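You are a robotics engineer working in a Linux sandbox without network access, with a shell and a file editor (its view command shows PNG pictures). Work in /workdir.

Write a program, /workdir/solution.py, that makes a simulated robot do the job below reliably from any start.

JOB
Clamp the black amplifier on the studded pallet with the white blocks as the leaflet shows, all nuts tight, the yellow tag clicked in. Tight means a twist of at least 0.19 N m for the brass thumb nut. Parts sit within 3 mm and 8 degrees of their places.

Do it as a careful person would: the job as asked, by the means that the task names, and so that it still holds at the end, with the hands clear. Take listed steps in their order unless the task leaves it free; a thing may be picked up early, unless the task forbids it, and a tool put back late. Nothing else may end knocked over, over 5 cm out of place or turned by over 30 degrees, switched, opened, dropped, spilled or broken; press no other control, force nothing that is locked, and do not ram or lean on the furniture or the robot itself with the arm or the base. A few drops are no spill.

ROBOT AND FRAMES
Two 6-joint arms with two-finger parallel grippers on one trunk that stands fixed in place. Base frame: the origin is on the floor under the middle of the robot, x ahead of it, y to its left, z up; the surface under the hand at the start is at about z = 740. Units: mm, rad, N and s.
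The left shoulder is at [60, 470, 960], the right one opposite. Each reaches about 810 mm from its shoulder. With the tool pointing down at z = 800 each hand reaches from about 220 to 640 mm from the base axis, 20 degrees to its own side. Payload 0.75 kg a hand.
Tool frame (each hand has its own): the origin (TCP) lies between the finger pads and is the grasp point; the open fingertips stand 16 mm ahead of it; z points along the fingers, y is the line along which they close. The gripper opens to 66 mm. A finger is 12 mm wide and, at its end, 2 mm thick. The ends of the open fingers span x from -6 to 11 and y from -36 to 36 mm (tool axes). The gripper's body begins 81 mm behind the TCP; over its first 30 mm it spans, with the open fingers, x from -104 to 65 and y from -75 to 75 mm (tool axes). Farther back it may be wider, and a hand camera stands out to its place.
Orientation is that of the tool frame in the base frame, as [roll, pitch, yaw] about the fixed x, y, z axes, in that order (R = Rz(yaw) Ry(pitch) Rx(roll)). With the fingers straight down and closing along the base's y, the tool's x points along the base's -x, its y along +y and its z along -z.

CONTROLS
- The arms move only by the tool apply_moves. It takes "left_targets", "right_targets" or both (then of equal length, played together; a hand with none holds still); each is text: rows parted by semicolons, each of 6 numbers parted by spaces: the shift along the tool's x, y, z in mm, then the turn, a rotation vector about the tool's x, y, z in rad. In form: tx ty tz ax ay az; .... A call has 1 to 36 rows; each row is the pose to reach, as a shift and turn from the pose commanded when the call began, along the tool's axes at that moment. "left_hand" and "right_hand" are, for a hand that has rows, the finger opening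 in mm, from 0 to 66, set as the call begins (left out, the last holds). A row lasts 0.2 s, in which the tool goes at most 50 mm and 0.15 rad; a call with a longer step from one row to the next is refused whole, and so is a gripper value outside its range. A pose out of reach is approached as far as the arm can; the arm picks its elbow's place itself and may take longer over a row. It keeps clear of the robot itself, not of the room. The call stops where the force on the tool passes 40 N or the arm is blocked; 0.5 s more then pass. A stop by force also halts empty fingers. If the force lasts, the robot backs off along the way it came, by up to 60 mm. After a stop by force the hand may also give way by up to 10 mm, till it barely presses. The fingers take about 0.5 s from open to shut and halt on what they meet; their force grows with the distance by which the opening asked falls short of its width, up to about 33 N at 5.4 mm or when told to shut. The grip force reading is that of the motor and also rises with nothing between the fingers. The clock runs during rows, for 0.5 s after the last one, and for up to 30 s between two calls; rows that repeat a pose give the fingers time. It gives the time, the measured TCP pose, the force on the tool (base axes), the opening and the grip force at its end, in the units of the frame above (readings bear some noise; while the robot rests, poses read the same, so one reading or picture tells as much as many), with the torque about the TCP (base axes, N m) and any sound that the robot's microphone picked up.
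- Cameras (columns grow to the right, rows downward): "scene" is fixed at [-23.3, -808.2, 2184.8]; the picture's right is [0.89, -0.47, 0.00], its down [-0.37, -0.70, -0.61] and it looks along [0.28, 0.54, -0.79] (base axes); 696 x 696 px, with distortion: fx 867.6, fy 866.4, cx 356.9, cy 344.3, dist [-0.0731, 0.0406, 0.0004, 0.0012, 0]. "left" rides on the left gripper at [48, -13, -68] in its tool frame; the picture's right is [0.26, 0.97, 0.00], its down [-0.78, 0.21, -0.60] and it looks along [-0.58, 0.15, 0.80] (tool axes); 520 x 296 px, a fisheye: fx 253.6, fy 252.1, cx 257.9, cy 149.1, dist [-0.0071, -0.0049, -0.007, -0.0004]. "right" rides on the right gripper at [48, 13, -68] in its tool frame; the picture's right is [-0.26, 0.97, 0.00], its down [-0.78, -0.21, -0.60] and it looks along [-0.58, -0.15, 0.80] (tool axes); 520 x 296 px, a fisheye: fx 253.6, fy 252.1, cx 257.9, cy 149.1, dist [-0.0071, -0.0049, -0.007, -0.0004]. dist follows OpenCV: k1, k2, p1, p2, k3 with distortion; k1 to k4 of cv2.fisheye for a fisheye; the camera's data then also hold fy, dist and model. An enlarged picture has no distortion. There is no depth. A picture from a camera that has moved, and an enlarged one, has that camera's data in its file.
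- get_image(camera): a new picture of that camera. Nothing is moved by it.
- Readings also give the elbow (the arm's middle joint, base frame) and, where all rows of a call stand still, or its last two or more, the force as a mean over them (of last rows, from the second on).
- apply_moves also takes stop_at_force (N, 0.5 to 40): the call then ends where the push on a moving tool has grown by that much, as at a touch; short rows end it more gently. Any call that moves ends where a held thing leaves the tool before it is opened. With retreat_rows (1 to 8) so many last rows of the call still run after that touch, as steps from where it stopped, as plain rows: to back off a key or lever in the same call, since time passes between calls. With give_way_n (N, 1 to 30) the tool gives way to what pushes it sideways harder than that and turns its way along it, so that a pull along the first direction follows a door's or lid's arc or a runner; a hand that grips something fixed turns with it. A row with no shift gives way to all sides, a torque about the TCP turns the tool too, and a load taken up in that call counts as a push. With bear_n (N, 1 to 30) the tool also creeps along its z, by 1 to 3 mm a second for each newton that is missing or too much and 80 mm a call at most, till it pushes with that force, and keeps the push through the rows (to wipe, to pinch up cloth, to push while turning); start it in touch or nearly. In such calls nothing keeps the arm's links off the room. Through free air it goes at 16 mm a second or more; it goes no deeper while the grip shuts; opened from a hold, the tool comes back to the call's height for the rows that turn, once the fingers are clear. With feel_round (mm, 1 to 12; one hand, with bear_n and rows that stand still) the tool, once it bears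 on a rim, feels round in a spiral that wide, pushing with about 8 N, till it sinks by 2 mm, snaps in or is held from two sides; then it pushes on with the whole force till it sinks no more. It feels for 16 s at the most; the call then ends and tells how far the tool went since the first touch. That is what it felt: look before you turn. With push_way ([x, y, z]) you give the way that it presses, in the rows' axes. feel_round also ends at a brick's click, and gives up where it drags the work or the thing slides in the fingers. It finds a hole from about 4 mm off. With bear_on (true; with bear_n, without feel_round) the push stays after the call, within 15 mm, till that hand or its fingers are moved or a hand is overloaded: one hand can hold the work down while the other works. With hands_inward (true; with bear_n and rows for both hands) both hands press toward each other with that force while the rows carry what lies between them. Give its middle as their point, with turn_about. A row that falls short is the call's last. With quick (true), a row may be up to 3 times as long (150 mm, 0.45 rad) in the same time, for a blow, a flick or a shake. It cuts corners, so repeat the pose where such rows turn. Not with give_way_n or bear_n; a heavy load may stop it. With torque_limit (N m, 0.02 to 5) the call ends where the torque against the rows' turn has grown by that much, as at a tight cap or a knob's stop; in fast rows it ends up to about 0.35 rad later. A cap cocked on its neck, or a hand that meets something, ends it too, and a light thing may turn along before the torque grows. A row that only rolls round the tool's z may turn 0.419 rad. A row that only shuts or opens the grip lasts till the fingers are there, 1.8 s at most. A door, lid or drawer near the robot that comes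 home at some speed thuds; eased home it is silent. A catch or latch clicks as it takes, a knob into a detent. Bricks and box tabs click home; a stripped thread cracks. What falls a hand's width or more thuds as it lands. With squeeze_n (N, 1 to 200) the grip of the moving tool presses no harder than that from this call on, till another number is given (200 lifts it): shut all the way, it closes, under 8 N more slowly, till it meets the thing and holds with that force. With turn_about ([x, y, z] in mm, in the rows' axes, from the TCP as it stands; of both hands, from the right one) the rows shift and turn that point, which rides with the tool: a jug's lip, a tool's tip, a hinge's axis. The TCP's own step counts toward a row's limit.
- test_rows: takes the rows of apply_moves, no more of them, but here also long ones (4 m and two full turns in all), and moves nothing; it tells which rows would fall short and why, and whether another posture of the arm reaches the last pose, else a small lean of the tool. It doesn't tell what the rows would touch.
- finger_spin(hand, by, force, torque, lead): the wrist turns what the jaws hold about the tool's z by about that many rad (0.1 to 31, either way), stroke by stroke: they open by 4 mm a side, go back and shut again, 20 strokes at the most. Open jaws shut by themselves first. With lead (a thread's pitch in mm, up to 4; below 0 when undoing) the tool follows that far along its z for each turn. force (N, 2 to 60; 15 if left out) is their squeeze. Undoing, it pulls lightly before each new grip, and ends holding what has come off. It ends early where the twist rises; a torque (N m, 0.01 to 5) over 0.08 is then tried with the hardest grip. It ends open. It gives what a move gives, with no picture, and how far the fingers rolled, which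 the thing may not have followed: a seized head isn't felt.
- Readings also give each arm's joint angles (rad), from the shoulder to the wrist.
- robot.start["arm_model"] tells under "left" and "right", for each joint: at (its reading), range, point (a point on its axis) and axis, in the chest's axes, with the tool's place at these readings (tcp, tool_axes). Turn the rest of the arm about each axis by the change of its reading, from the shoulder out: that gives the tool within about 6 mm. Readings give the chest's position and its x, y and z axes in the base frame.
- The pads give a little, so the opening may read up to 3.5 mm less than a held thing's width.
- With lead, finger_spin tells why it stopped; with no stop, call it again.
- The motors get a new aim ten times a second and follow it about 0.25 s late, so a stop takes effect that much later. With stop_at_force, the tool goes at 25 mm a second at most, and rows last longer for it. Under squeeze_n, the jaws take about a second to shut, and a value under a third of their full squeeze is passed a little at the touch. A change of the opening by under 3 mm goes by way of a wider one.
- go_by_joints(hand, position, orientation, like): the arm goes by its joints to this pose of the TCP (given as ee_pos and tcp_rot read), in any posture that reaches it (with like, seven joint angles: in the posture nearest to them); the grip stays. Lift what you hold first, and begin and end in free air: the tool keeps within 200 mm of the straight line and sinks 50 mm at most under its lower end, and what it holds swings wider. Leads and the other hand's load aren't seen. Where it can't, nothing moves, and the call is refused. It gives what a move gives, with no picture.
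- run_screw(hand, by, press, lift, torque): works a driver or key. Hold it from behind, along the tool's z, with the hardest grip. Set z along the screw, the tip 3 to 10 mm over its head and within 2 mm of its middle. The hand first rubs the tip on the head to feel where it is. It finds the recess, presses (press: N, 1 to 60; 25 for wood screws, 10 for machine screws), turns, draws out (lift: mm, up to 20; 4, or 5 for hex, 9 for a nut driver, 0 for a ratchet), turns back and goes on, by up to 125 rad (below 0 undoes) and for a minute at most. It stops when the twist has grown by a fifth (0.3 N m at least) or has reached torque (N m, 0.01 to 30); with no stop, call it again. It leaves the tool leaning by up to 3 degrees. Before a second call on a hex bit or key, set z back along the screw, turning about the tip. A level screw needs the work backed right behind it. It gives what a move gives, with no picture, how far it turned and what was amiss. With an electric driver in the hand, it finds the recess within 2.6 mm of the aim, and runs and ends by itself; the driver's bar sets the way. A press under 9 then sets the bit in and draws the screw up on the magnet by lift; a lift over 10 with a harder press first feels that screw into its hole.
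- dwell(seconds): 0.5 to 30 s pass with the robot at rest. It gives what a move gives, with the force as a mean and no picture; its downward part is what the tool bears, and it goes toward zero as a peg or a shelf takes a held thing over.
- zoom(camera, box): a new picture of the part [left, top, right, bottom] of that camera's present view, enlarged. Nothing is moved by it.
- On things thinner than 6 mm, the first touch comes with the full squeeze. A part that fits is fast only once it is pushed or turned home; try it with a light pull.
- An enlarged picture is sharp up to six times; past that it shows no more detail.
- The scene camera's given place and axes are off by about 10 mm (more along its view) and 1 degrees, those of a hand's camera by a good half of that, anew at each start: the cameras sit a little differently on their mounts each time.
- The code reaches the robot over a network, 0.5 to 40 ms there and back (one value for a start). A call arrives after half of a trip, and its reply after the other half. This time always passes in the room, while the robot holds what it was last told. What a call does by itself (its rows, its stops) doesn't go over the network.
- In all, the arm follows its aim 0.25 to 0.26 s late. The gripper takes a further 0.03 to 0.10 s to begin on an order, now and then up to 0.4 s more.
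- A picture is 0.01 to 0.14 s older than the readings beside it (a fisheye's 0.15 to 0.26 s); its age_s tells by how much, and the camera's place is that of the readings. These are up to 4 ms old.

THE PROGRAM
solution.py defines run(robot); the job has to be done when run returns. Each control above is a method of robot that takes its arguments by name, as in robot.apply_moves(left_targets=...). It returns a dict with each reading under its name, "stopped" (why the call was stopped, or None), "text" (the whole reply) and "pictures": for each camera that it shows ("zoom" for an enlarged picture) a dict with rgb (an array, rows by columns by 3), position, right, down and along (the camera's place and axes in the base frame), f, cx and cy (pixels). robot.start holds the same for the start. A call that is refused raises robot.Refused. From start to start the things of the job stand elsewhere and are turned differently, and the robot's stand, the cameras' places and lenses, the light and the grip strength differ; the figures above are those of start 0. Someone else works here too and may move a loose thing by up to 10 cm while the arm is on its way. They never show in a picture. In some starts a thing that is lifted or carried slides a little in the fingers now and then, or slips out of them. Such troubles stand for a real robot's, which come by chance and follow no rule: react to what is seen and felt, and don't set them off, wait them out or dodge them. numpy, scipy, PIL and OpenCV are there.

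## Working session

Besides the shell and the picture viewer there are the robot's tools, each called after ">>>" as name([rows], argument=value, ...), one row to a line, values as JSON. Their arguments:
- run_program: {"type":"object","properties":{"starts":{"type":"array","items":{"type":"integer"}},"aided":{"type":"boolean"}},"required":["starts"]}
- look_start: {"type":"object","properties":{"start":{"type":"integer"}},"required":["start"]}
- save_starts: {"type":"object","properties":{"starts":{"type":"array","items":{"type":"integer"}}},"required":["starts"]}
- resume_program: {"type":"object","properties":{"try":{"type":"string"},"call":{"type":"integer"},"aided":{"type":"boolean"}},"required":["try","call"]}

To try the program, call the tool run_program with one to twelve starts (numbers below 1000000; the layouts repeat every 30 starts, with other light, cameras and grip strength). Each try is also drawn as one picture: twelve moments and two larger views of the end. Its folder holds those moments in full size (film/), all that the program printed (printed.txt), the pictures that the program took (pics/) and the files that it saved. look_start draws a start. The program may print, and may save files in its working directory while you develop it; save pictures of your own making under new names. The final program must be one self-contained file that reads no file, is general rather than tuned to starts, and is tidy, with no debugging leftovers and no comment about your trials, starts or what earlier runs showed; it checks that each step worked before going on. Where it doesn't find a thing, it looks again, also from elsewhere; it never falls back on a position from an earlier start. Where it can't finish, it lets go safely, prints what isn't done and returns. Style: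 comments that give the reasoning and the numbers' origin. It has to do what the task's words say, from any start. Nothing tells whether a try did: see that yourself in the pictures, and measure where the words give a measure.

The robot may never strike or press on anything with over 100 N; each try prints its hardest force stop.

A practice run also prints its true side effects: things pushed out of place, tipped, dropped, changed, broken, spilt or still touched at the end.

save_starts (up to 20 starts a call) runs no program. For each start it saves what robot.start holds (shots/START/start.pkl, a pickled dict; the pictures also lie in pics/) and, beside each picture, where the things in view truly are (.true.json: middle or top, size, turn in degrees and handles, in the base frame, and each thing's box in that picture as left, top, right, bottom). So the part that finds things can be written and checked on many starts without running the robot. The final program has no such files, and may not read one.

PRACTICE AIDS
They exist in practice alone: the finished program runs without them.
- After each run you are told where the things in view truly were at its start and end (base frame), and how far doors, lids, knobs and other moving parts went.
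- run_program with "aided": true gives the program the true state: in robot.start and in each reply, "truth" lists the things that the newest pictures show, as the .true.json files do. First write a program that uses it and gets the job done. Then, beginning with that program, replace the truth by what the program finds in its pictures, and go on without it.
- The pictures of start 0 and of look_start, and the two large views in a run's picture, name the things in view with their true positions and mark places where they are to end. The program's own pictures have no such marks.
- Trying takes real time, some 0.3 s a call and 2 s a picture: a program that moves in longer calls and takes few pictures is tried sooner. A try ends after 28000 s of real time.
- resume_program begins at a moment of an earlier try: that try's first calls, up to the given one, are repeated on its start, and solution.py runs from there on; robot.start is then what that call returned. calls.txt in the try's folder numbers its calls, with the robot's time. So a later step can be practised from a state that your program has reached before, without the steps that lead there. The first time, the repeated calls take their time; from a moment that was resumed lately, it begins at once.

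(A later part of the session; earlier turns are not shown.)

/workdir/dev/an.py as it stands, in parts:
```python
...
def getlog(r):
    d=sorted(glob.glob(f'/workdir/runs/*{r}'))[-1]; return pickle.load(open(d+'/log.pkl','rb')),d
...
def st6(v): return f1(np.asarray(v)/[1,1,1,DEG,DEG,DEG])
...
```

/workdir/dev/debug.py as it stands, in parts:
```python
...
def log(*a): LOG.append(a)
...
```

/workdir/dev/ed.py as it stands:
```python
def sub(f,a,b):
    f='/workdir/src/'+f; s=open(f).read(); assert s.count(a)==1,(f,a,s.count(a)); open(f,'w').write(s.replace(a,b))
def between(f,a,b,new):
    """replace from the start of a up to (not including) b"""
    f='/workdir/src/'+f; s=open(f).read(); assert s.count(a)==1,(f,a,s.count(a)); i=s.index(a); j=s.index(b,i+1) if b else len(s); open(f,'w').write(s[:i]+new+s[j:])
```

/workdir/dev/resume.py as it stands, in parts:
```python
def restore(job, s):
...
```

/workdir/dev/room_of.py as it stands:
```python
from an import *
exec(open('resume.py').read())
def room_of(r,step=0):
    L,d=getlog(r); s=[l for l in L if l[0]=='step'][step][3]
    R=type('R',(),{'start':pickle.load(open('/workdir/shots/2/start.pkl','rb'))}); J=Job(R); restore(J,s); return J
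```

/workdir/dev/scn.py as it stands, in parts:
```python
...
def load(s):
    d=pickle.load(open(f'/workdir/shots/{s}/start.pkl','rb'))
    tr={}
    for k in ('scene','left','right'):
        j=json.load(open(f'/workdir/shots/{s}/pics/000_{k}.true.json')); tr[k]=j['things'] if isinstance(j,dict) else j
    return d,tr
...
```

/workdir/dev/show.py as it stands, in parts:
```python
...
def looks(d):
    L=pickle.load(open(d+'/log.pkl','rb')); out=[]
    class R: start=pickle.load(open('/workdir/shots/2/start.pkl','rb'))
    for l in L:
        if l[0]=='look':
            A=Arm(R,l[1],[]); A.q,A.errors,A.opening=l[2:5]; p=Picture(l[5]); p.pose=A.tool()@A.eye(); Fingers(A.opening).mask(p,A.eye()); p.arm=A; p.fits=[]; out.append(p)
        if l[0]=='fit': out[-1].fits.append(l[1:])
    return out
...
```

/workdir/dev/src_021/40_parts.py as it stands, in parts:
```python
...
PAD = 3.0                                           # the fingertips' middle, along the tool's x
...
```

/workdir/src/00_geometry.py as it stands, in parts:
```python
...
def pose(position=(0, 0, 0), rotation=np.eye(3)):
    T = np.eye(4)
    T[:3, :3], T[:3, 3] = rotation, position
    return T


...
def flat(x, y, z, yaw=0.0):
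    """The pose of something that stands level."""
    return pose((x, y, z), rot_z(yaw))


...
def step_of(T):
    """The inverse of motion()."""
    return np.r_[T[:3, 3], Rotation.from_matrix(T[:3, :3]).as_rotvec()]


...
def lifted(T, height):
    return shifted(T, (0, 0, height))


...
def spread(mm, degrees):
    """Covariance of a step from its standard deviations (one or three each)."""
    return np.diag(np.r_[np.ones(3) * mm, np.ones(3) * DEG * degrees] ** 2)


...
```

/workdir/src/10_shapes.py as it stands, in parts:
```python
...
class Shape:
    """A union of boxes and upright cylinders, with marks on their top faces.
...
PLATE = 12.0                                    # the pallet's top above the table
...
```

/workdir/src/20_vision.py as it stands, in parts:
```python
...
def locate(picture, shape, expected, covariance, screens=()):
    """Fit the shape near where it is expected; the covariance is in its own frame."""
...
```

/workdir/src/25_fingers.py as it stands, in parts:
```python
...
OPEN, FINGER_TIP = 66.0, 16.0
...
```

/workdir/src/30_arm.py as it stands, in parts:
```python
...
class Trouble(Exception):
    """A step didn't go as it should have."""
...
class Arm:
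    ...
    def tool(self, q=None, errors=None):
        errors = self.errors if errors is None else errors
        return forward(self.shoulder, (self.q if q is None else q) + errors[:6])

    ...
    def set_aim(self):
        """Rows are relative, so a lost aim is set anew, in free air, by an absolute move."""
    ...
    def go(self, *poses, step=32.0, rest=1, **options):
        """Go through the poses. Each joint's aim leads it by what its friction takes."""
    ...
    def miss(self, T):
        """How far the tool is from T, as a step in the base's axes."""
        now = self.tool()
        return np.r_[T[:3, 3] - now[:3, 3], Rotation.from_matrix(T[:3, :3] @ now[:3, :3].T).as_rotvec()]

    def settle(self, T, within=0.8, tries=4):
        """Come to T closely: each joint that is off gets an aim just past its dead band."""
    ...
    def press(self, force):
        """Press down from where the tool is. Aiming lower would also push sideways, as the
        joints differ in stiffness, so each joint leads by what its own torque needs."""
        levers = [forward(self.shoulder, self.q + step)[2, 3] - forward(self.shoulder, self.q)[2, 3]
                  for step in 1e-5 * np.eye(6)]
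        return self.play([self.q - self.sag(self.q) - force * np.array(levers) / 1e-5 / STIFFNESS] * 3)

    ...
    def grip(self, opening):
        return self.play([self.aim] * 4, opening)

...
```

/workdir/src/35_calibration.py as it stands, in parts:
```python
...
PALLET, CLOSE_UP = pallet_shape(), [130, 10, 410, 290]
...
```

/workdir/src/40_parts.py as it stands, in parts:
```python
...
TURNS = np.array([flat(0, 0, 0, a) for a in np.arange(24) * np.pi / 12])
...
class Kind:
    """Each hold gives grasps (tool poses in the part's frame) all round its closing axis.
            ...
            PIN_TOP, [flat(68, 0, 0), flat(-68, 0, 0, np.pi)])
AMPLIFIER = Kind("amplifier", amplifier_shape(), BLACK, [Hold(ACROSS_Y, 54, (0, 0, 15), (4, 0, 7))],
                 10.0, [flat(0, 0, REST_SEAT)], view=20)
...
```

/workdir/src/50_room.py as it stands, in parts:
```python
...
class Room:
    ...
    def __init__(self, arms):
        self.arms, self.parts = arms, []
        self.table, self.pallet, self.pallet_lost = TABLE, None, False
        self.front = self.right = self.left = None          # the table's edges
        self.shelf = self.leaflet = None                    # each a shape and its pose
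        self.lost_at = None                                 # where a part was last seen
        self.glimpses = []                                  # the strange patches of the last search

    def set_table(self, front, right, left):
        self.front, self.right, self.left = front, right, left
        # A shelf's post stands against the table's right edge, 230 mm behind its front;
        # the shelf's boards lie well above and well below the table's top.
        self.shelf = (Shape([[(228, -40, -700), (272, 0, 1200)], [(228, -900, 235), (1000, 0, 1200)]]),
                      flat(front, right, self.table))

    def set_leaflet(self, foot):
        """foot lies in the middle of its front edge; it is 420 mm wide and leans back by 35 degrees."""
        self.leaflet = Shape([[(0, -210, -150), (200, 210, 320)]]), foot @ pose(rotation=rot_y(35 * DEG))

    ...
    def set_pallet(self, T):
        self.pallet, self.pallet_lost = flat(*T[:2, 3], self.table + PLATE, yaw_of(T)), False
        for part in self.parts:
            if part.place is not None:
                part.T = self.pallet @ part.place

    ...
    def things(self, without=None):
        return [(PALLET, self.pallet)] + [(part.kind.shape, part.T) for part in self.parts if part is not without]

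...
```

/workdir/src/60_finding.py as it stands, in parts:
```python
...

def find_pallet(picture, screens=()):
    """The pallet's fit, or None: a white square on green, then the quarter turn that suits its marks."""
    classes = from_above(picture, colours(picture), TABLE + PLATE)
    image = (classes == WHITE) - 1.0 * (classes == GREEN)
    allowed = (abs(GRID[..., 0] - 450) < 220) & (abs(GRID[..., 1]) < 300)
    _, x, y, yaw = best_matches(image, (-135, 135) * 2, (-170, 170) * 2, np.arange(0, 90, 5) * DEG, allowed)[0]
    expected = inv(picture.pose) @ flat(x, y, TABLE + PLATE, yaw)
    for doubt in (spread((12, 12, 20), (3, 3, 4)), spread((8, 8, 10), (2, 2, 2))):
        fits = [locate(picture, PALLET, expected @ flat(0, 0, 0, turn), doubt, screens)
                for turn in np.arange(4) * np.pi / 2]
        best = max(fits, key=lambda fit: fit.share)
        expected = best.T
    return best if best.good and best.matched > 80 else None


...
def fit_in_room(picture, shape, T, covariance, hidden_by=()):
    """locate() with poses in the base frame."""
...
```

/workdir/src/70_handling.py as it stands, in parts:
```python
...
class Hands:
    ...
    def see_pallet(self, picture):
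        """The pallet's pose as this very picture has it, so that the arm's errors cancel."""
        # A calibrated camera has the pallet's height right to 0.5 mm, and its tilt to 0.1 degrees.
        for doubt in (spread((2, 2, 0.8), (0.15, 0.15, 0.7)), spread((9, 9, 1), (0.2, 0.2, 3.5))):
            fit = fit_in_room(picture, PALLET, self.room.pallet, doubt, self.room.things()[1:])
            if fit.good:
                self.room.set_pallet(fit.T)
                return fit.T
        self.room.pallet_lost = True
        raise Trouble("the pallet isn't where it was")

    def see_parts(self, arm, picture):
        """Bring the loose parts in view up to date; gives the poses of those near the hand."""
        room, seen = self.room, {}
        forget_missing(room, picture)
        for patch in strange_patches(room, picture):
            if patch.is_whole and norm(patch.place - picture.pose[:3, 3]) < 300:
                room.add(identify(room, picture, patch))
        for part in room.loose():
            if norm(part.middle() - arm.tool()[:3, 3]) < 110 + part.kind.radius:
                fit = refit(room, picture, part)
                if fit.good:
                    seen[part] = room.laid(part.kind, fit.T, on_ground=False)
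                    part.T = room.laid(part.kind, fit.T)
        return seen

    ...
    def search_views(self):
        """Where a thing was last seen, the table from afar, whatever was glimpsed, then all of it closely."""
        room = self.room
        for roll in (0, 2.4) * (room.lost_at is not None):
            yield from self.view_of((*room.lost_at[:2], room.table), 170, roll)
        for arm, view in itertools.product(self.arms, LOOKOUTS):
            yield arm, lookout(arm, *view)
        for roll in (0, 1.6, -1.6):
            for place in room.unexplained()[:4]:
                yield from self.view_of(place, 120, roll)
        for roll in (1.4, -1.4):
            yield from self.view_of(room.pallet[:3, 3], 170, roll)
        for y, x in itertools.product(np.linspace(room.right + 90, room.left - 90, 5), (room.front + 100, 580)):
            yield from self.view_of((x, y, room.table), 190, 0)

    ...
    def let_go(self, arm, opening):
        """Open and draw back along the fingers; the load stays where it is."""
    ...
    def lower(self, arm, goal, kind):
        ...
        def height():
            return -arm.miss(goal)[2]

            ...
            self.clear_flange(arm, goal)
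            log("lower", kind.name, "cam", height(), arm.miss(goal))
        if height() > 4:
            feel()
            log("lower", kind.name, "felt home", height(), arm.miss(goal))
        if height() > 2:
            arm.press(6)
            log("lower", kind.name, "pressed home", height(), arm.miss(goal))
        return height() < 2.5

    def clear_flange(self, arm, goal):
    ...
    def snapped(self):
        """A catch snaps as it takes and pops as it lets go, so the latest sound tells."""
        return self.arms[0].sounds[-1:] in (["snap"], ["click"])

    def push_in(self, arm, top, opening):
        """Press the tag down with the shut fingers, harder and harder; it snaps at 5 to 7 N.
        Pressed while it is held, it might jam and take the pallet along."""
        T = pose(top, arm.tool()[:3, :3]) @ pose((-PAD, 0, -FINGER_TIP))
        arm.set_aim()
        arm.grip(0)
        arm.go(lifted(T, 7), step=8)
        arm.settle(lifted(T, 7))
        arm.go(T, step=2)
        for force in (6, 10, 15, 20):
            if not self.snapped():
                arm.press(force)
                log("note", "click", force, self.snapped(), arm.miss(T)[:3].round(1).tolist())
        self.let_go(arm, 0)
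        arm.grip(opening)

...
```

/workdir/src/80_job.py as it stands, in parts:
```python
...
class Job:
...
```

View /workdir/dev/a.png

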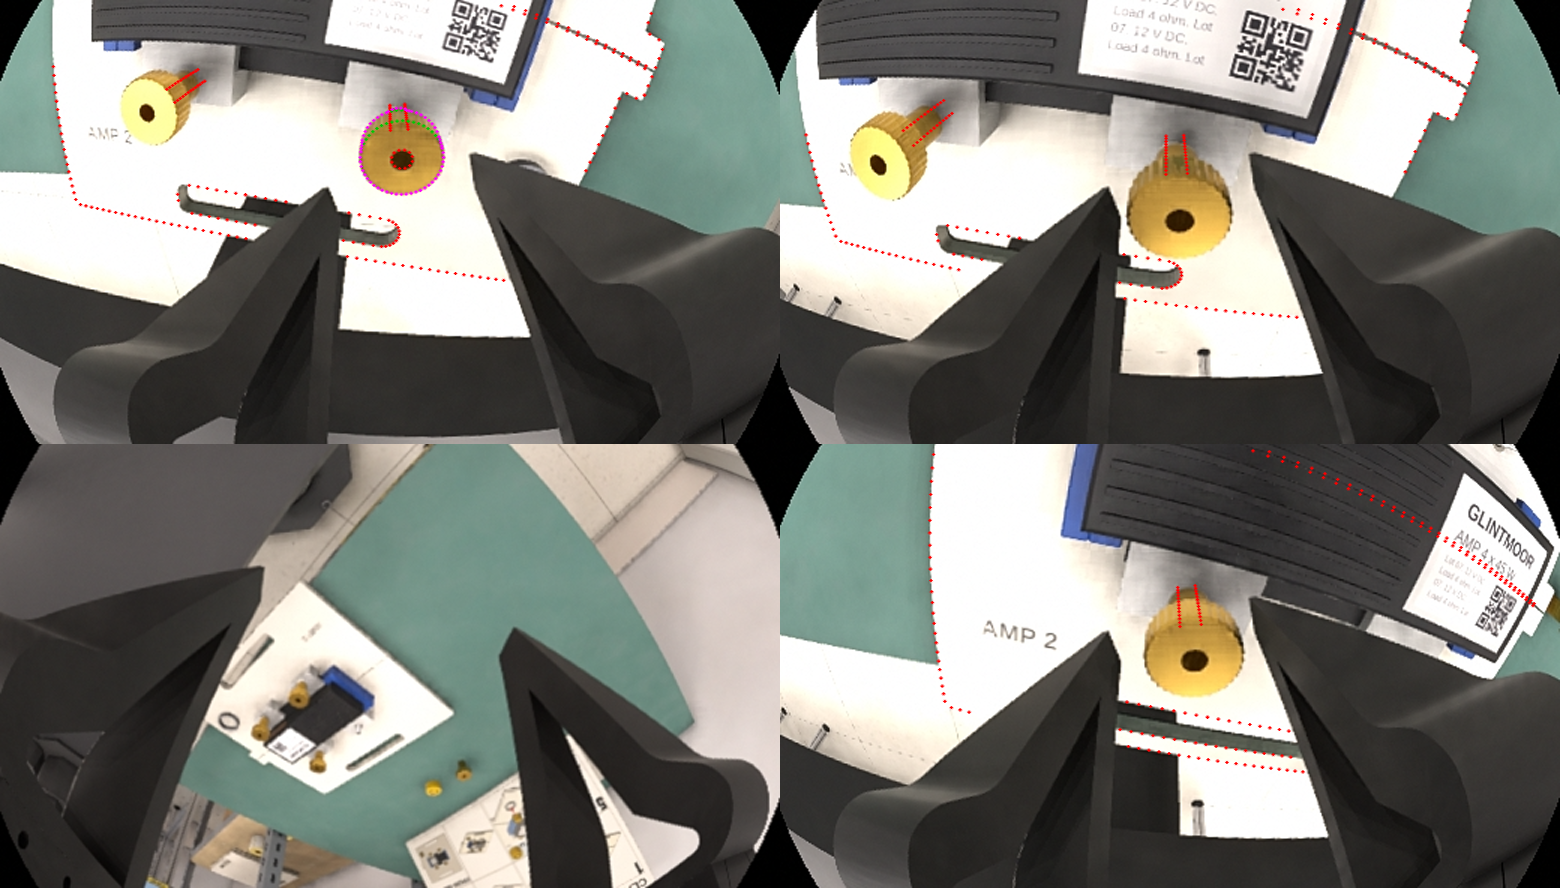

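```bash
cd /workdir/dev; cat > /tmp/d.py <<'E'
from an import *
for d in sorted(glob.glob('/workdir/runs/02[78]_*')):
    L=pickle.load(open(d+'/log.pkl','rb')); nl=-1; v=[]; started=False
    for l in L:
        if l[0]=='look': nl+=1
        if l[0]=='step': started=True
        if started and l[0]=='fit' and not l[1]: v.append((round(l[3]/max(l[4],1),2),l[4],nl))
    print(d[-12:],len(v),sorted(v)[:4],np.median([x[0] for x in v]),min(x[1] for x in v))
E
PYTHONPATH=.:$PYTHONPATH timeout 400 python /tmp/d.py
```

```text
027_start100 69 [(0.82, 153, 95), (0.82, 199, 67), (0.85, 248, 64), (0.86, 173, 159)] 0.97 47
027_start101 78 [(0.73, 113, 120), (0.73, 114, 115), (0.74, 114, 117), (0.76, 117, 118)] 0.96 81
027_start102 66 [(0.78, 188, 117), (0.83, 189, 116), (0.84, 158, 86), (0.86, 154, 85)] 0.97 37
027_start103 6 [(0.97, 274, 70), (0.97, 277, 67), (0.98, 264, 69), (0.99, 267, 71)] 0.985 264
027_start104 11 [(0.63, 78, 80), (0.9, 144, 77), (0.9, 228, 73), (0.91, 125, 72)] 0.97 78
027_start106 74 [(0.72, 158, 114), (0.74, 181, 115), (0.86, 99, 144), (0.86, 133, 107)] 0.99 76
027_start109 64 [(0.78, 172, 91), (0.79, 135, 108), (0.79, 135, 109), (0.8, 135, 111)] 0.975 55
027_start112 83 [(0.71, 165, 95), (0.71, 167, 94), (0.72, 116, 132), (0.72, 123, 128)] 0.91 51
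027_start115 62 [(0.77, 99, 136), (0.79, 100, 141), (0.79, 138, 118), (0.81, 97, 140)] 0.91 70
/027_start94 60 [(0.8, 255, 78), (0.85, 131, 118), (0.86, 192, 82), (0.87, 263, 79)] 0.97 48
/027_start96 64 [(0.84, 75, 95), (0.84, 166, 79), (0.84, 196, 71), (0.86, 236, 68)] 0.985 75
/027_start99 66 [(0.77, 210, 71), (0.77, 215, 76), (0.78, 181, 77), (0.81, 138, 101)] 0.96 65
028_start120 60 [(0.83, 153, 88), (0.85, 248, 61), (0.86, 132, 73), (0.89, 115, 72)] 0.98 79
028_start123 60 [(0.77, 145, 122), (0.79, 132, 129), (0.81, 131, 125), (0.82, 89, 115)] 0.93 75
028_start125 64 [(0.79, 214, 63), (0.84, 135, 80), (0.87, 159, 71), (0.88, 217, 64)] 0.995 69
028_start127 68 [(0.73, 83, 118), (0.76, 83, 124), (0.77, 83, 122), (0.77, 86, 119)] 0.855 65
028_start128 64 [(0.8, 202, 69), (0.84, 243, 62), (0.85, 126, 91), (0.85, 129, 93)] 0.97 73
028_start135 70 [(0.58, 125, 123), (0.58, 125, 123), (0.59, 116, 132), (0.59, 116, 132)] 0.69 80
028_start137 69 [(0.72, 80, 107), (0.73, 136, 116), (0.75, 75, 108), (0.77, 77, 105)] 0.9 73
028_start141 62 [(0.81, 182, 102), (0.82, 182, 62), (0.84, 150, 82), (0.86, 128, 75)] 0.98 55
028_start143 67 [(0.85, 196, 78), (0.87, 115, 103), (0.88, 208, 79), (0.88, 217, 71)] 0.98 78
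028_start147 61 [(0.8, 201, 70), (0.87, 227, 74), (0.88, 126, 83), (0.88, 136, 104)] 0.97 73
028_start148 68 [(0.81, 201, 80), (0.86, 202, 81), (0.87, 210, 84), (0.88, 235, 73)] 0.99 70
028_start149 62 [(0.74, 160, 67), (0.85, 177, 68), (0.87, 126, 84), (0.89, 104, 83)] 0.99 64
```

```bash
cd /workdir/dev; for s in 120 123 127 137 149; do python an2.py 028_start$s | grep -a -B1 -A3 "!!" | cut -c1-250 | grep -av "<nut"; echo; done; for s in 120 123 125 127 128 135 137 141 143 147 148 149; do python an2.py 028_start$s | grep -a "felt\|cam=\|route(" | grep -av "tag " | cut -c1-250; done;  for s in 120 123 125 127 128 135 137 141 143 147 148 149; do python an2.py 028_start$s | grep -ao " W[0-9]*:[0-9.]*" | tr '\n' ' '; echo; done
```

```text
#0 t=255 c95 p46 rest l [297, 347]>[388, 175] ln0  
  !! the left arm was stopped: stopped in row 1 (left hand): the held thing left the tool; the  <lost blue rest [300. 346. 785.]>
#1 t=297 c111 p48 
#2 t=301 c115 p50 rest l [291, 329]>[388, 175] ln0   <load 0.9 [1, 0, -1, 0, 0, 0]> entry=1.9(-0.8,-0.9) home=-0.7(-0.3,-0.2) FIT[0.3, -0.4, -1.4]0d 0.93
#3 t=342 c132 p54 rest l [305, 428]>[376, 39] ln0   <load 0.94 [0, 0, -1, 0, 0, 0]> entry=2.1(-0.4,-0.6) home=0.5(-0.8,0.6) FIT[0.4, 0.7, -0.7]1d 0.97

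#4 t=432 c173 p62 amplifier l [445, 138]>[353, -111] ln22  
  !! a amplifier isn't where it was
#5 t=452 c181 p63 
#6 t=477 c191 p68 amplifier l [487, 170]>[353, -111] ln22   <load 0.94 [0, 1, 0, 0, 0, 0]> entry=3.9(1.1,-1.0) home=1.2(0.3,0.5) FIT[0.0, -0.0, -0.0]0d 0.83
#7 t=526 c217 p72 block r [478, -322]>[397, -154] ln0   <load 0.84 [0, 1, 1, 1, 0, 0]> entry=25.5(0.0,0.6) home=0.4(-1.1,-0.3) FIT[0.2, -0.4, -0.3]1d 0.97

#4 t=391 c165 p60 amplifier l [496, 249]>[389, 9] ln0  
  !! a amplifier isn't where it was
#5 t=408 c172 p61 
#6 t=412 c175 p63 amplifier l [488, 322]>[389, 9] ln0   <load 0.99 [1, 1, 0, 1, 0, 0]> entry=4.3(1.0,0.5) home=0.9(0.4,1.7) FIT[0.6, 0.6, -0.6]1d 0.82
#7 t=454 c199 p67 block r [321, -253]>[434, -32] ln0   <load 0.92 [0, 1, 0, 1, 0, 0]> entry=27.5(0.7,-0.3) home=1.3(-0.2,-0.1) FIT[-0.6, 0.3, -0.3]0d 0.98

#3 t=370 c148 p55 rest l [345, 163]>[291, 9] ln0 wait 
  !! a blue rest isn't where it was
#4 t=384 c154 p56 
#5 t=388 c157 p58 rest l [413, 154]>[291, 9] ln0 wait  <load 0.87 [0, -1, 1, 0, 0, 0]>
#6 t=427 c174 p62 rest r [291, 8]>[387, -164] ln0   <load 0.87 [0, 0, 0, 0, 0, 0]> entry=1.6(-0.4,0.5) home=0.5(-0.9,0.4) FIT[0.2, 0.9, -1.3]0d 0.99

#0 t=250 c95 p46 rest l [324, 428]>[391, 178] ln0   FORGET blue rest
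  !! a blue rest isn't where it was
#1 t=293 c102 p47 
#2 t=297 c105 p49 rest l [376, 395]>[391, 178] ln0   <load 0.9 [1, 0, -1, 0, 0, 0]> entry=0.8(0.2,-1.3) FIT[-0.1, -0.6, -1.2]0d 0.93
#3 t=339 c125 p53 rest l [307, 326]>[393, 41] ln0   <load 0.92 [-1, 0, 0, 1, 0, 0]> entry=1.4(0.3,-1.1) home=-0.3(-0.7,-0.3) FIT[0.4, 0.9, -1.1]0d 0.97
--
#23 t=1644 c819 p153 
  !! the tag hasn't clicked in
#24 t=1650 c823 p153 tag l [305, 20]>[305, 20] ln0   <load 0.92 [-1, 0, 0, 0, 1, 0]> entry=0.9(-0.8,0.1) <click 6 False [-0.7, -1.3, -0.0]> {heard: snap} <click 10 True [-0.5, -1.9, 0.5]> FIT[0.1, -0.1, -0.6]1d 0.89
#25 t=1696 c856 p157 
#26 t=1696 c856 p157 

#5 t=426 c177 p62 block r [402, -218]>[334, 69] ln15   <load 0.98 [-1, 1, 0, 1, 0, 0]> entry=24.0(-0.4,0.0) home=10.4(-1.4,-1.4) cam=-1.1(-1.7,-1.0) FIT[-0.2, 0.6, -0.3]0d 1.00
#12 t=754 c343 p90 nut r [470, -142]>[330, 71] ln8   <load 0.84 [0, 0, 2, 0, -1, 0]> entry=9.9(-0.3,-2.8) pressed=10.4(-0.6,-2.5) {[-1.5, -3.0, -8.1]} felt=1.8(0.9,0.6) home=1.1(1.1,0.7) FIT[-0.0, -0.1, -0.4]0d 0.82
#14 t=957 c458 p103 nut r [408, -144]>[424, 64] ln22   <load 0.99 [-2, 0, 0, -1, 2, 0]> entry=8.9(-1.6,-0.2) pressed=8.7(0.4,2.3) {[-2.4, -2.0, -8.6]} felt=1.2(2.8,3.4) home=-0.0(2.1,2.5) FIT[-0.2, -0.2, -0.1]0d 0.94
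#18 t=1340 c670 p129 nut l [573, 16]>[430, 149] ln30   <load 0.97 [0, 0, 0, 0, 1, 0]> entry=8.2(-2.0,2.3) pressed=8.3(-0.5,2.0) {[-3.1, 4.5, -7.6]} felt=0.8(2.5,-2.4) FIT[-0.2, -0.1, -0.3]2d 0.97
#3 t=375 c146 p58 rest r [262, -2]>[352, -180] ln0   <load 0.79 [0, 0, 0, 0, 0, 0]> entry=6.1(-0.9,-0.8) pressed=6.1(-1.2,-0.5) {[-0.8, -1.8, -7.7]} felt=-1.4(-0.7,0.9) FIT[0.8, 0.8, -2.1]0d 0.96
#9 t=620 c264 p80 block r [413, -366]>[310, -153] ln8   <load 0.97 [-1, 0, 0, -2, 0, 0]> entry=25.6(0.2,-0.5) home=11.0(-0.3,-0.8) cam=0.9(-0.5,-0.7) FIT[-0.5, 0.4, 0.8]1d 0.86
#11 t=704 c304 p88 block r [292, 86]>[310, -69] ln8   <load 1.0 [-2, -1, 0, -2, 0, 0]> entry=33.1(-0.8,-2.8) pressed=33.4(0.2,-2.5) {[0.1, -3.7, -31.9]} felt=1.2(-0.0,1.7) home=1.8(-0.1,-0.2) FIT[-0.3, 0.6, 0.9]1d 0.86
#3 t=374 c157 p57 amplifier l [500, 400]>[404, 111] ln8   <load 0.93 [-1, 0, 1, 0, 0, 0]> entry=5.9(0.1,-1.0) home=5.8(-0.5,-1.2) {[1.1, -0.5, -5.2]} felt home=0.8(-1.4,-0.5) FIT[-0.0, 0.8, 0.1]0d 0.87
#11 t=739 c345 p89 nut r [403, -247]>[357, 66] ln8   <load 0.88 [0, 1, 2, 0, -1, 0]> entry=8.0(-1.2,-2.4) pressed=8.7(-1.5,-2.9) {[-2.1, -3.7, -7.8]} felt=0.6(0.6,0.9) FIT[-0.2, -0.2, 0.3]0d 0.84
#15 t=1116 c561 p115 nut r [458, -206]>[311, -83] ln0 wait  route(-6) <load 0.84 [0, 0, -1, -1, 1, 0]>
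#16 t=1050 c522 p113 nut r [574, -305]>[334, 43] ln8   route(-9) <load 0.81 [-1, 0, -1, 0, -1, 0]> entry=8.2(0.7,-0.5) pressed=7.8(0.7,-0.3) {[0.1, -1.7, -8.0]} felt=-0.6(0.4,1.4) FIT[0.7, -0.3, -0.3]0d 0.89
#5 t=464 c208 p67 block r [330, -228]>[336, -49] ln8   <load 1.0 [0, 0, 1, -2, 0, 0]> entry=26.4(-0.0,-0.1) home=10.9(-0.0,-0.4) cam=0.3(0.3,-0.7) FIT[-0.5, 0.2, 0.5]1d 0.96
#9 t=639 c303 p83 nut r [615, -232]>[330, -49] ln8   <load 0.89 [0, 1, 2, 1, 0, 0]> entry=8.9(-1.0,-1.7) pressed=8.9(-1.2,-2.1) {[-3.9, -5.8, -8.3]} felt=0.2(2.9,4.1) FIT[-0.3, -0.3, 0.8]0d 0.87
#17 t=1288 c672 p130 nut r [404, -208]>[423, -64] ln0   <load 0.86 [0, 1, -1, 2, 0, 0]> entry=6.2(-2.8,-4.3) pressed=5.7(-2.6,-4.1) {[-3.9, -5.8, -8.0]} felt=-1.9(1.0,1.8) FIT[0.1, 0.2, -0.9]0d 0.90
#2 t=306 c118 p48 rest l [329, 151]>[365, 0] ln0   <load 0.82 [1, -1, 0, 0, 0, 0]> entry=7.8(-0.2,2.0) pressed=7.2(-0.1,1.9) {[-2.2, 5.0, -8.1]} felt=-1.2(2.3,-3.2) FIT[-0.1, -0.9, -1.3]0d 0.97
#4 t=403 c168 p56 rest r [277, 47]>[353, -134] ln0   <load 0.92 [2, 1, 0, 0, 0, 0]> entry=7.6(0.2,-1.8) pressed=7.1(0.3,-1.7) {[-1.2, -2.4, -8.2]} felt=-0.5(0.4,0.8) FIT[0.3, 0.3, -1.0]0d 0.92
#20 t=1129 c543 p112 nut r [692, -342]>[302, -108] ln15   route(-6) <load 0.96 [-1, 0, 2, 0, -1, 0]> entry=2.7(-0.1,-1.1) home=1.1(0.1,-1.2) FIT[-0.4, -0.1, 1.7]1d 0.88
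#14 t=860 c410 p99 nut r [487, -331]>[332, -57] ln0   route(-4) <load 0.88 [0, -1, 0, 0, 1, 0]> entry=0.5(0.0,0.1) FIT[0.1, -0.2, 1.0]1d 0.95
#18 t=1194 c608 p125 nut r [634, -242]>[424, -58] ln8   <load 0.86 [1, 0, 1, 0, 0, 0]> entry=7.3(0.7,-1.4) pressed=7.3(0.5,-1.7) {[-1.2, -3.0, -7.8]} felt=0.4(1.6,0.8) FIT[-0.6, 0.3, -0.4]0d 0.92
#18 t=1240 c622 p130 nut r [496, -226]>[296, -80] ln8 wait  route(-6) <load 0.89 [0, 0, -1, 1, 0, 0]>
#19 t=1284 c643 p134 nut l [296, -79]>[346, 149] ln8   <load 0.87 [-2, 1, 3, 0, -1, 0]> entry=3.5(-1.5,1.1) home=2.4(-1.3,0.5) pressed home=2.8(-0.6,0.4) <load 0.86 [-2, 1, 1, 3, 4, 0]> <load 0.92 [0, 0, 0, 0, 0, 0]> entry=8.5(-2.7,2.9) pressed=5.9(-
#21 t=1499 c760 p149 nut l [597, 45]>[443, 148] ln30   <load 0.96 [-1, 0, 1, 1, 2, 0]> entry=7.8(-0.3,2.6) pressed=8.5(0.5,0.8) {[-1.0, 2.8, -7.6]} felt=0.2(2.3,-1.9) FIT[-0.3, -0.3, -0.3]2d 0.94
#6 t=495 c218 p72 block r [473, -278]>[422, -54] ln0   <load 0.95 [0, 1, 0, 1, 0, 0]> entry=32.8(-1.7,-1.1) pressed=32.2(-1.3,-0.7) {[-2.1, -1.5, -31.9]} felt=-0.1(1.0,0.7) FIT[-0.6, -0.1, -0.3]0d 0.99
#13 t=904 c435 p105 nut r [455, -358]>[329, 25] ln0   route(-8) <load 0.87 [-1, 0, 0, 0, 0, 0]> entry=1.1(-0.2,0.3) home=1.1(-0.2,0.3) FIT[0.1, 0.1, 1.0]1d 0.92
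#10 t=641 c277 p81 block l [309, -98]>[436, 153] ln8   <load 0.98 [1, 1, 1, 0, 0, 0]> entry=32.3(-1.1,1.4) pressed=32.3(-1.5,1.0) {[-1.9, 2.3, -31.5]} felt=0.6(1.1,-1.0) FIT[0.6, 0.3, -0.4]0d 0.94
 W1:0.41  W1:0.40  W3:0.51  W1:0.40 
 W1:0.42  W3:0.40  W5:0.38  W5:0.44 
 W4:0.45  W3:0.38  W3:0.38  W4:0.43 
 W3:0.41  W3:0.40  W2:0.42  W4:0.41 
 W1:0.40  W1:0.49  W1:0.44  W1:0.40 
 W3:0.40  W2:0.38 
 W1:0.38  W3:0.45  W1:0.39  W2:0.38 
 W3:0.39  W4:0.41  W3:0.39  W5:0.48 
 W2:0.39  W1:0.41  W1:0.39  W12:0.13  W2:0.42 
 W4:0.39  W1:0.42  W2:0.42  W3:0.42 
 W4:0.38  W4:0.41  W4:0.40  W8:0.45 
 W1:0.39  W4:0.49  W2:0.38  W2:0.41 
```

```bash
cd /workdir/dev; for s in 128 120 137 141; do python an.py 028_start$s | grep -a -B1 "True M" | grep -av "^--" | cut -c1-260; echo; done; python an2.py 028_start141 19 20 | cut -c1-900
```

```text
     stroke h=18.7 False M=0.1 q=2.60 w=23.7  [94] pal0.88 nut0.91 <nut 0.91 [0.2, -0.4, -0.3]>
     stroke h=18.4 True M=-0.27 q=-0.49 w=23.0 stopped in row 10 (right hand) [95] pal1.00 nut0.85 <nut 0.85 [-0.2, -0.0, 0.3]> (0.4,23,0.731)
     stroke h=18.4 True M=0.4 q=0.73 w=22.4 
     stroke h=18.7 False M=0.14 q=2.59 w=23.2  [107] pal1.00 nut0.91 <nut 0.91 [-0.1, -0.2, 0.1]>
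     stroke h=18.4 True M=-0.35 q=-0.70 w=23.4 stopped in row 9 (left hand):  [108] pal1.00 nut0.91 <nut 0.91 [-0.2, 0.1, -0.6]> (0.49,20,-1.155)
     stroke h=18.4 True M=0.49 q=-1.16 w=21.3 
     stroke h=18.7 False M=0.1 q=2.59 w=23.2  [124] pal0.88 nut0.91 <nut 0.91 [0.3, -0.6, -0.2]>
     stroke h=18.4 True M=-0.3 q=-0.43 w=23.0 stopped in row 10 (left hand): [125] pal0.89 nut0.94 <nut 0.94 [-0.1, -0.2, 0.5]> (0.44,17,-1.278)
     stroke h=18.4 True M=0.44 q=-1.28 w=21.3 
     stroke h=18.7 False M=0.1 q=2.60 w=23.4  [141] pal0.97 nut0.86 <nut 0.86 [-0.3, -0.2, 0.5]>
     stroke h=18.4 True M=-0.06 q=-0.69 w=23.5 stopped in row 10 (right hand) [142] pal1.00 nut0.88 <nut 0.88 [0.1, 0.3, -0.3]> (0.4,22,0.613)
     stroke h=18.4 True M=0.4 q=0.61 w=21.6 

     stroke h=18.7 False M=0.1 q=2.59 w=23.4  [101] pal1.00 nut0.87 <nut 0.87 [-0.0, -0.4, -0.1]>
     stroke h=18.3 True M=-0.26 q=0.34 w=23.3 stopped in row 13 (left hand): [102] pal1.00 nut0.80 <nut 0.8 [-0.1, -0.2, 0.1]> (0.41,19,-1.176)
     stroke h=18.3 True M=0.41 q=-1.18 w=21.1 
     stroke h=18.7 False M=0.1 q=2.60 w=23.9  [114] pal0.96 nut0.89 <nut 0.89 [0.0, -0.7, 1.0]>
     stroke h=18.3 True M=-0.27 q=-0.08 w=23.2 stopped in row 11 (left hand): [115] pal0.99 nut0.92 <nut 0.92 [-0.2, -0.2, -0.1]> (0.4,13,-1.019)
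     stroke h=18.3 True M=0.4 q=-1.02 w=21.8 
     stroke h=18.7 False M=0.06 q=2.60 w=23.4  [127] pal0.99 nut0.90 <nut 0.9 [0.0, -0.5, -0.1]>
     stroke h=18.4 True M=-0.18 q=-0.54 w=23.9 stopped in row 10 (left hand): [128] pal1.00 nut0.83 <nut 0.83 [-0.2, -0.1, 0.7]> (0.32,15,-1.038) (0.37,21,-0.974) (0.51,16,-0.899)
     stroke h=18.4 True M=0.51 q=-0.90 w=21.6 
     stroke h=18.7 False M=0.09 q=2.59 w=23.2  [140] pal1.00 nut0.83 <nut 0.83 [0.1, -0.3, 0.4]>
     stroke h=18.4 True M=-0.17 q=-0.59 w=22.9 stopped in row 9 (left hand):  [141] pal1.00 nut0.87 <nut 0.87 [-0.4, -0.1, -0.1]> (0.4,8,-0.894)
     stroke h=18.4 True M=0.4 q=-0.89 w=21.8 

     stroke h=18.7 False M=0.1 q=2.59 w=24.0  [97] pal0.88 nut0.80 <nut 0.8 [0.8, -0.1, 0.4]>
     stroke h=18.4 True M=-0.27 q=-0.42 w=23.4 stopped in row 10 (right hand) [98] pal1.00 nut0.88 <nut 0.88 [-0.3, -0.1, -0.1]> (0.38,22,0.435)
     stroke h=18.4 True M=0.38 q=0.43 w=21.9 
     stroke h=18.7 False M=0.11 q=2.59 w=23.7  [110] pal0.81 nut0.91 <nut 0.91 [0.6, -0.0, -0.1]>
     stroke h=18.3 True M=-0.28 q=-0.26 w=23.4 stopped in row 10 (right hand) [111] pal0.98 nut0.90 <nut 0.9 [-0.5, 0.0, 1.0]> (0.32,22,0.674) (0.28,19,0.747) (0.45,24,0.812)
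     stroke h=18.3 True M=0.45 q=0.81 w=21.9 
     stroke h=18.7 False M=0.09 q=2.59 w=23.3  [123] pal0.87 nut0.91 <nut 0.91 [0.3, -0.3, 0.0]>
     stroke h=18.4 True M=-0.21 q=-0.54 w=23.2 stopped in row 9 (right hand): [124] pal0.99 nut0.85 <nut 0.85 [-0.2, 0.0, -0.2]> (0.39,21,0.583)
     stroke h=18.4 True M=0.39 q=0.58 w=21.4 
     stroke h=17.9 False M=0.09 q=2.59 w=24.1  [137] pal0.88 nut0.85 <nut 0.85 [0.5, 0.7, 0.1]>
     stroke h=17.5 True M=-0.23 q=-0.34 w=23.4 stopped in row 10 (right hand) [138] pal1.00 nut0.89 <nut 0.89 [0.1, 0.2, 0.4]> (0.35,18,0.550) (0.38,20,0.618)
     stroke h=17.5 True M=0.38 q=0.62 w=22.0 

     stroke h=18.7 False M=0.07 q=2.59 w=23.0  [115] pal0.98 nut0.89 <nut 0.89 [0.6, -0.1, -0.4]>
     stroke h=18.5 True M=-0.15 q=-1.21 w=23.2 stopped in row 8 (left hand):  [116] pal0.99 nut0.86 <nut 0.86 [0.2, -0.2, -0.1]> (0.24,16,-1.325) (0.31,16,-1.255) (0.39,21,-1.190)
     stroke h=18.5 True M=0.39 q=-1.19 w=21.7 
     stroke h=18.7 False M=0.08 q=2.60 w=23.4  [128] pal1.00 nut0.84 <nut 0.84 [-0.3, -0.4, 0.1]>
     stroke h=18.5 True M=-0.17 q=-1.55 w=23.5 stopped in row 6 (left hand):  [129] pal1.00 nut0.86 <nut 0.86 [-0.3, -0.0, -0.7]> (0.2,15,-1.185) (0.26,14,-1.114) (0.31,14,-1.044) (0.41,19,-0.979)
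     stroke h=18.5 True M=0.41 q=-0.98 w=21.5 
     stroke h=18.7 False M=0.06 q=2.60 w=23.3  [147] pal0.97 nut0.92 <nut 0.92 [0.4, -0.3, -0.2]>
     stroke h=18.5 True M=-0.16 q=-1.51 w=23.3 stopped in row 6 (left hand):  [148] pal1.00 nut0.83 <nut 0.83 [-0.1, -0.2, 0.0]> (0.3,17,-1.196) (0.31,13,-1.122) (0.39,19,-1.058)
     stroke h=18.5 True M=0.39 q=-1.06 w=22.0 
     stroke h=18.7 False M=0.06 q=2.59 w=23.3  [160] pal1.00 nut0.92 <nut 0.92 [0.0, -0.3, 0.1]>
     stroke h=18.4 True M=-0.08 q=-0.43 w=23.3 stopped in row 10 (left hand): [161] pal1.00 nut0.88 <nut 0.88 [-0.2, -0.1, -0.4]> (0.21,8,-1.068) (0.24,15,-1.005) (0.31,17,-0.937) (0.36,12,-0.862) (0.48,18,-0.798)
     stroke h=18.4 True M=0.48 q=-0.80 w=22.1 

028_start141 
#19 t=1284 c643 p134 nut l [296, -79]>[346, 149] ln8   <load 0.87 [-2, 1, 3, 0, -1, 0]> entry=3.5(-1.5,1.1) home=2.4(-1.3,0.5) pressed home=2.8(-0.6,0.4) <load 0.86 [-2, 1, 1, 3, 4, 0]> <load 0.92 [0, 0, 0, 0, 0, 0]> entry=8.5(-2.7,2.9) pressed=5.9(-1.2,1.6) {[0.1, -0.2, -0.3]} felt=2.4(-1.3,0.7) home=-3.8(-2.4,2.0) FIT[-0.5, 0.2, 1.2]0d 0.84
#20 t=1362 c683 p140  <nut 0.87 [0.3, -0.3, -0.4]> s23.7 <nut 0.89 [0.3, -0.3, -0.4]> s22.8 <nut 0.88 [0.3, -0.4, -0.3]> s22.0 <nut 0.91 [0.2, -0.4, -0.4]> s21.2 <nut 0.93 [0.2, -0.4, -0.5]> s20.4 <nut 0.92 [0.2, -0.3, -0.4]> s19.5 <nut 0.91 [0.3, -0.3, -0.4]> s18.7 <nut 0.92 [0.4, -0.3, -0.2]> s18.5!-1.5 <nut 0.83 [-0.1, -0.2, 0.0]> W3:0.39 s18.5
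```

```bash
cd /workdir/dev; cat > /tmp/e.py <<'E'
from ed import *
sub('50_room.py','''        self.shelf = self.leaflet = None                    # each a shape and its pose
''','''        self.shelf = self.leaflet = self.brink = None       # each a shape and its pose
''')
sub('50_room.py','''                      flat(front, right, self.table))

''','''                      flat(front, right, self.table))
        # Where the pallet juts out over the white floor, its edges can't be seen.
        self.brink = Shape([[(-900, -900, -1), (12, 900, PLATE + 1)]]), flat(front, 0, self.table)

''')
between('70_handling.py','''        for doubt in (spread((2, 2, 0.8)''','''    def see_parts''','''        room = self.room
        for doubt in (spread((2, 2, 0.8), (0.15, 0.15, 0.7)), spread((9, 9, 1), (0.2, 0.2, 3.5))):
            fit = fit_in_room(picture, PALLET, room.pallet, doubt, room.things()[1:] + [room.brink])
            if fit.good:
                room.set_pallet(fit.T)
                return fit.T
        room.pallet_lost = True
        raise Trouble("the pallet isn't where it was")

''')
sub('60_finding.py','def find_pallet(picture, screens=()):','def find_pallet(picture):')
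sub('60_finding.py','''        fits = [locate(picture, PALLET, expected @ flat(0, 0, 0, turn), doubt, screens)
                for turn in np.arange(4) * np.pi / 2]''','''        fits = [locate(picture, PALLET, expected @ turn, doubt) for turn in TURNS[::6]]''')
sub('40_parts.py','Kind("amplifier"','Kind("black amplifier"')
sub('70_handling.py','return height() < 2.5\n','return height() < 3.5\n')
between('70_handling.py','''        """Press the tag down with the shut fingers''','''        self.let_go(arm, 0)
''','''        """Press the tag down with the shut fingers, harder and harder; it snaps at 5 to 7 N.
        Pressed while it is held, or off its middle, it might jam and take the pallet along."""
        R = arm.tool()[:3, :3]
        T = pose(top, R) @ pose((-PAD + np.clip(40 * R[2, 0], -4, 4), 0, -FINGER_TIP))      # their lower edge
        arm.set_aim()
        arm.grip(0)
        for force in (7, 11, 16, 22):
            if not self.snapped():
                arm.go(lifted(T, 7), step=8)
                arm.settle(lifted(T, 7))
                arm.go(T, step=2)
                arm.press(force)
                log("note", "click", force, self.snapped(), arm.miss(T)[:3].round(1).tolist())
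''')
E
PYTHONPATH=. python /tmp/e.py; cat resume.py; grep -n "amplifier" *.py | cut -c1-150 | head -20
cat > /tmp/d.py <<'E'
from room_of import *
for r,idx in (('028_start135',None),('028_start127',None),('027_start112',None)):
    L,d=getlog(r); g=looks(r); nl=-1; step=-1; out=[]
    for l in L:
        if l[0]=='look': nl+=1
        if l[0]=='step': step+=1; snap=l[3]
        if step>=0 and l[0]=='fit' and not l[1] and l[3]/max(l[4],1)<0.76 and (not out or out[-1][0]!=nl): out.append((nl,snap,l))
    for nl,snap,l in out[::2]:
        R=type('R',(),{'start':pickle.load(open('/workdir/shots/2/start.pkl','rb'))}); J=Job(R)
        snap=dict(snap); snap['parts']=[('black amplifier' if p[0]=='amplifier' else p[0],*p[1:]) for p in snap['parts']]; restore(J,snap); p=g(nl); room=J.room
        T=p.pose@l[5]; room.set_pallet(T)
        a=fit_in_room(p,PALLET,T,spread((2,2,0.8),(0.15,0.15,0.7)),room.things()[1:])
        b=fit_in_room(p,PALLET,T,spread((2,2,0.8),(0.15,0.15,0.7)),room.things()[1:]+[room.brink])
        print(r,nl,round(a.share,2),a.visible,round(b.share,2),b.visible,st6(step_of(inv(a.T)@b.T)))
E
PYTHONPATH=.:$PYTHONPATH timeout 400 python /tmp/d.py
```

```text
def restore(job, s):
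    room=job.room
    for a,e,g in zip(job.arms,s['errors'],s['green']): a.errors,a.green=np.array(e),np.array(g)
    room.table=s['table']; room.set_table(*s['edges']); room.set_leaflet(np.eye(4)); room.leaflet=(room.leaflet[0],np.array(s['leaflet']))
    room.parts=[]
    for p in s['parts']:
        part=Part([k for k in STEPS if k.name==p[0]][0],np.array(p[1]),None if p[2] is None else np.array(p[2]))
        if part.kind in (NUT,TAG): part.done=part.seated=p[3]
        room.parts.append(part)
    room.set_pallet(np.array(s['pallet'])); job.home=np.array(s['home'])
cad_parts.py:44:'amplifier':(amp,dict(a=75,b=27,H=27,fa=63,fb=42,f0=0,f1=3,l0=15,l1=70.5,lb=22.5),['a','f0'])}
cad_parts.py:50:if kind=='amplifier': L=[L[i] for i in (0,1,2)]
cad_parts.py:57:    im=draw(model,par,p,Mx); c=np.int32(proj(p,app(Mx,np.array([[0,0,10.]])))[0]); h=348 if kind=='amplifier' else 260 if kind=='rest'
e2.py:5:    jobs=[(L,'rest',things('rest')[0],flat(68,0,0,0),8),(L,'rest',things('rest')[1],flat(-68,0,0,np.pi),8),(L,'amplifier',things('amplifier')[
e3.py:7:    jobs=[(L,'rest',flat(68,0,0,0),8),(L,'rest',flat(-68,0,0,np.pi),8),(L,'amplifier',flat(0,0,9,0),10)]
e4.py:5:    P=flat(399.5,29,752.6,-1.569); placed=[(SH['amplifier'],flat(0,0,9,0))]; A=R; A.set_aim()
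e5.py:5:    P=flat(399.5,29,752.6,-1.569); placed=[(SH['amplifier'],flat(0,0,9,0))]; A=R; A.set_aim()
e_common.py:2:SH=dict(rest=rest_shape(),amplifier=amplifier_shape(),block=block_shape(),nut=nut_shape(),tag=tag_shape())
e_common.py:19:GR=dict(rest=(0,(0,0),2.0,48),amplifier=(np.pi/2,(0,0),7,66),block=(0,(0,-6),4,58),nut=(None,(0,0),20.5,40),tag=(None,(0,0),7.5,42))
lay.py:5:KINDS={'rest':REST,'amplifier':AMPLIFIER,'block':BLOCK,'nut':NUT,'tag':TAG}
rect.py:26:o=[x for x in d['out'] if x['tag']=='amplifier'][0]; t=o['thing']; p=o['pic']
show.py:2:SH=dict(rest=rest_shape(),amplifier=amplifier_shape(),block=block_shape(),nut=nut_shape(),tag=tag_shape(),pallet=PALLET)
sn.py:1:SN= {'023_start66': {'errors': [[-0.01216, 0.005762, -0.00464, 0.058429, 0.068105, 0.057735, 1.70582, 1.74944, -2.678196, 0.012272, 0.006529, 
t38.py:11:            elif name=='amplifier': c=apply(W,(0,0,13.4))
t38.py:18:                if 'amplifier' in got and step<7: line+=f"\n  [{nl}] w{cur[4]:.0f} pal{f1(e)} n{l[4]} amp{f1(got['amplifier'])} prior {f1(pr
t39.py:4:    p=looks(r)(n); f=[f for f in p.fits if f[1]==['amplifier']][0]
028_start135 84 0.69 110 1.0 45 [0.1, 0.2, -0.1, 0.0, -0.0, -0.1]
028_start135 86 0.65 88 1.0 29 [0.1, 0.1, 0.0, 0.0, -0.0, -0.1]
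028_start135 89 0.67 109 1.0 42 [-0.1, -0.5, 0.2, -0.0, -0.0, 0.2]
028_start135 92 0.68 109 1.0 42 [0.0, 0.0, -0.0, -0.0, -0.0, -0.0]
028_start135 94 0.61 87 1.0 24 [0.1, 0.5, -0.1, 0.0, -0.0, -0.2]
028_start135 97 0.69 109 1.0 43 [-0.0, -0.1, 0.0, -0.0, -0.0, 0.0]
028_start135 117 0.61 119 1.0 48 [0.0, 0.0, -0.0, -0.0, 0.0, -0.0]
028_start135 120 0.61 122 1.0 50 [0.0, 0.3, -0.0, 0.0, -0.0, -0.1]
028_start135 123 0.58 125 1.0 48 [0.1, 0.2, -0.1, -0.0, -0.0, -0.1]
028_start135 126 0.6 125 1.0 50 [0.1, 0.1, -0.0, -0.0, 0.0, -0.0]
028_start135 129 0.59 117 1.0 45 [0.1, -0.1, 0.0, -0.0, 0.0, 0.1]
028_start135 132 0.59 116 1.0 46 [0.1, 0.0, -0.0, -0.0, 0.0, -0.0]
028_start135 135 0.59 122 1.0 48 [0.1, -0.0, -0.0, -0.0, 0.0, 0.0]
028_start127 118 0.73 83 0.94 47 [0.0, -0.0, 0.0, -0.0, 0.0, 0.0]
027_start112 94 0.71 167 0.77 137 [-0.0, 0.0, 0.0, -0.0, 0.0, 0.0]
027_start112 128 0.72 123 0.95 76 [-1.4, -0.8, -0.5, -0.0, -0.0, 0.4]
```

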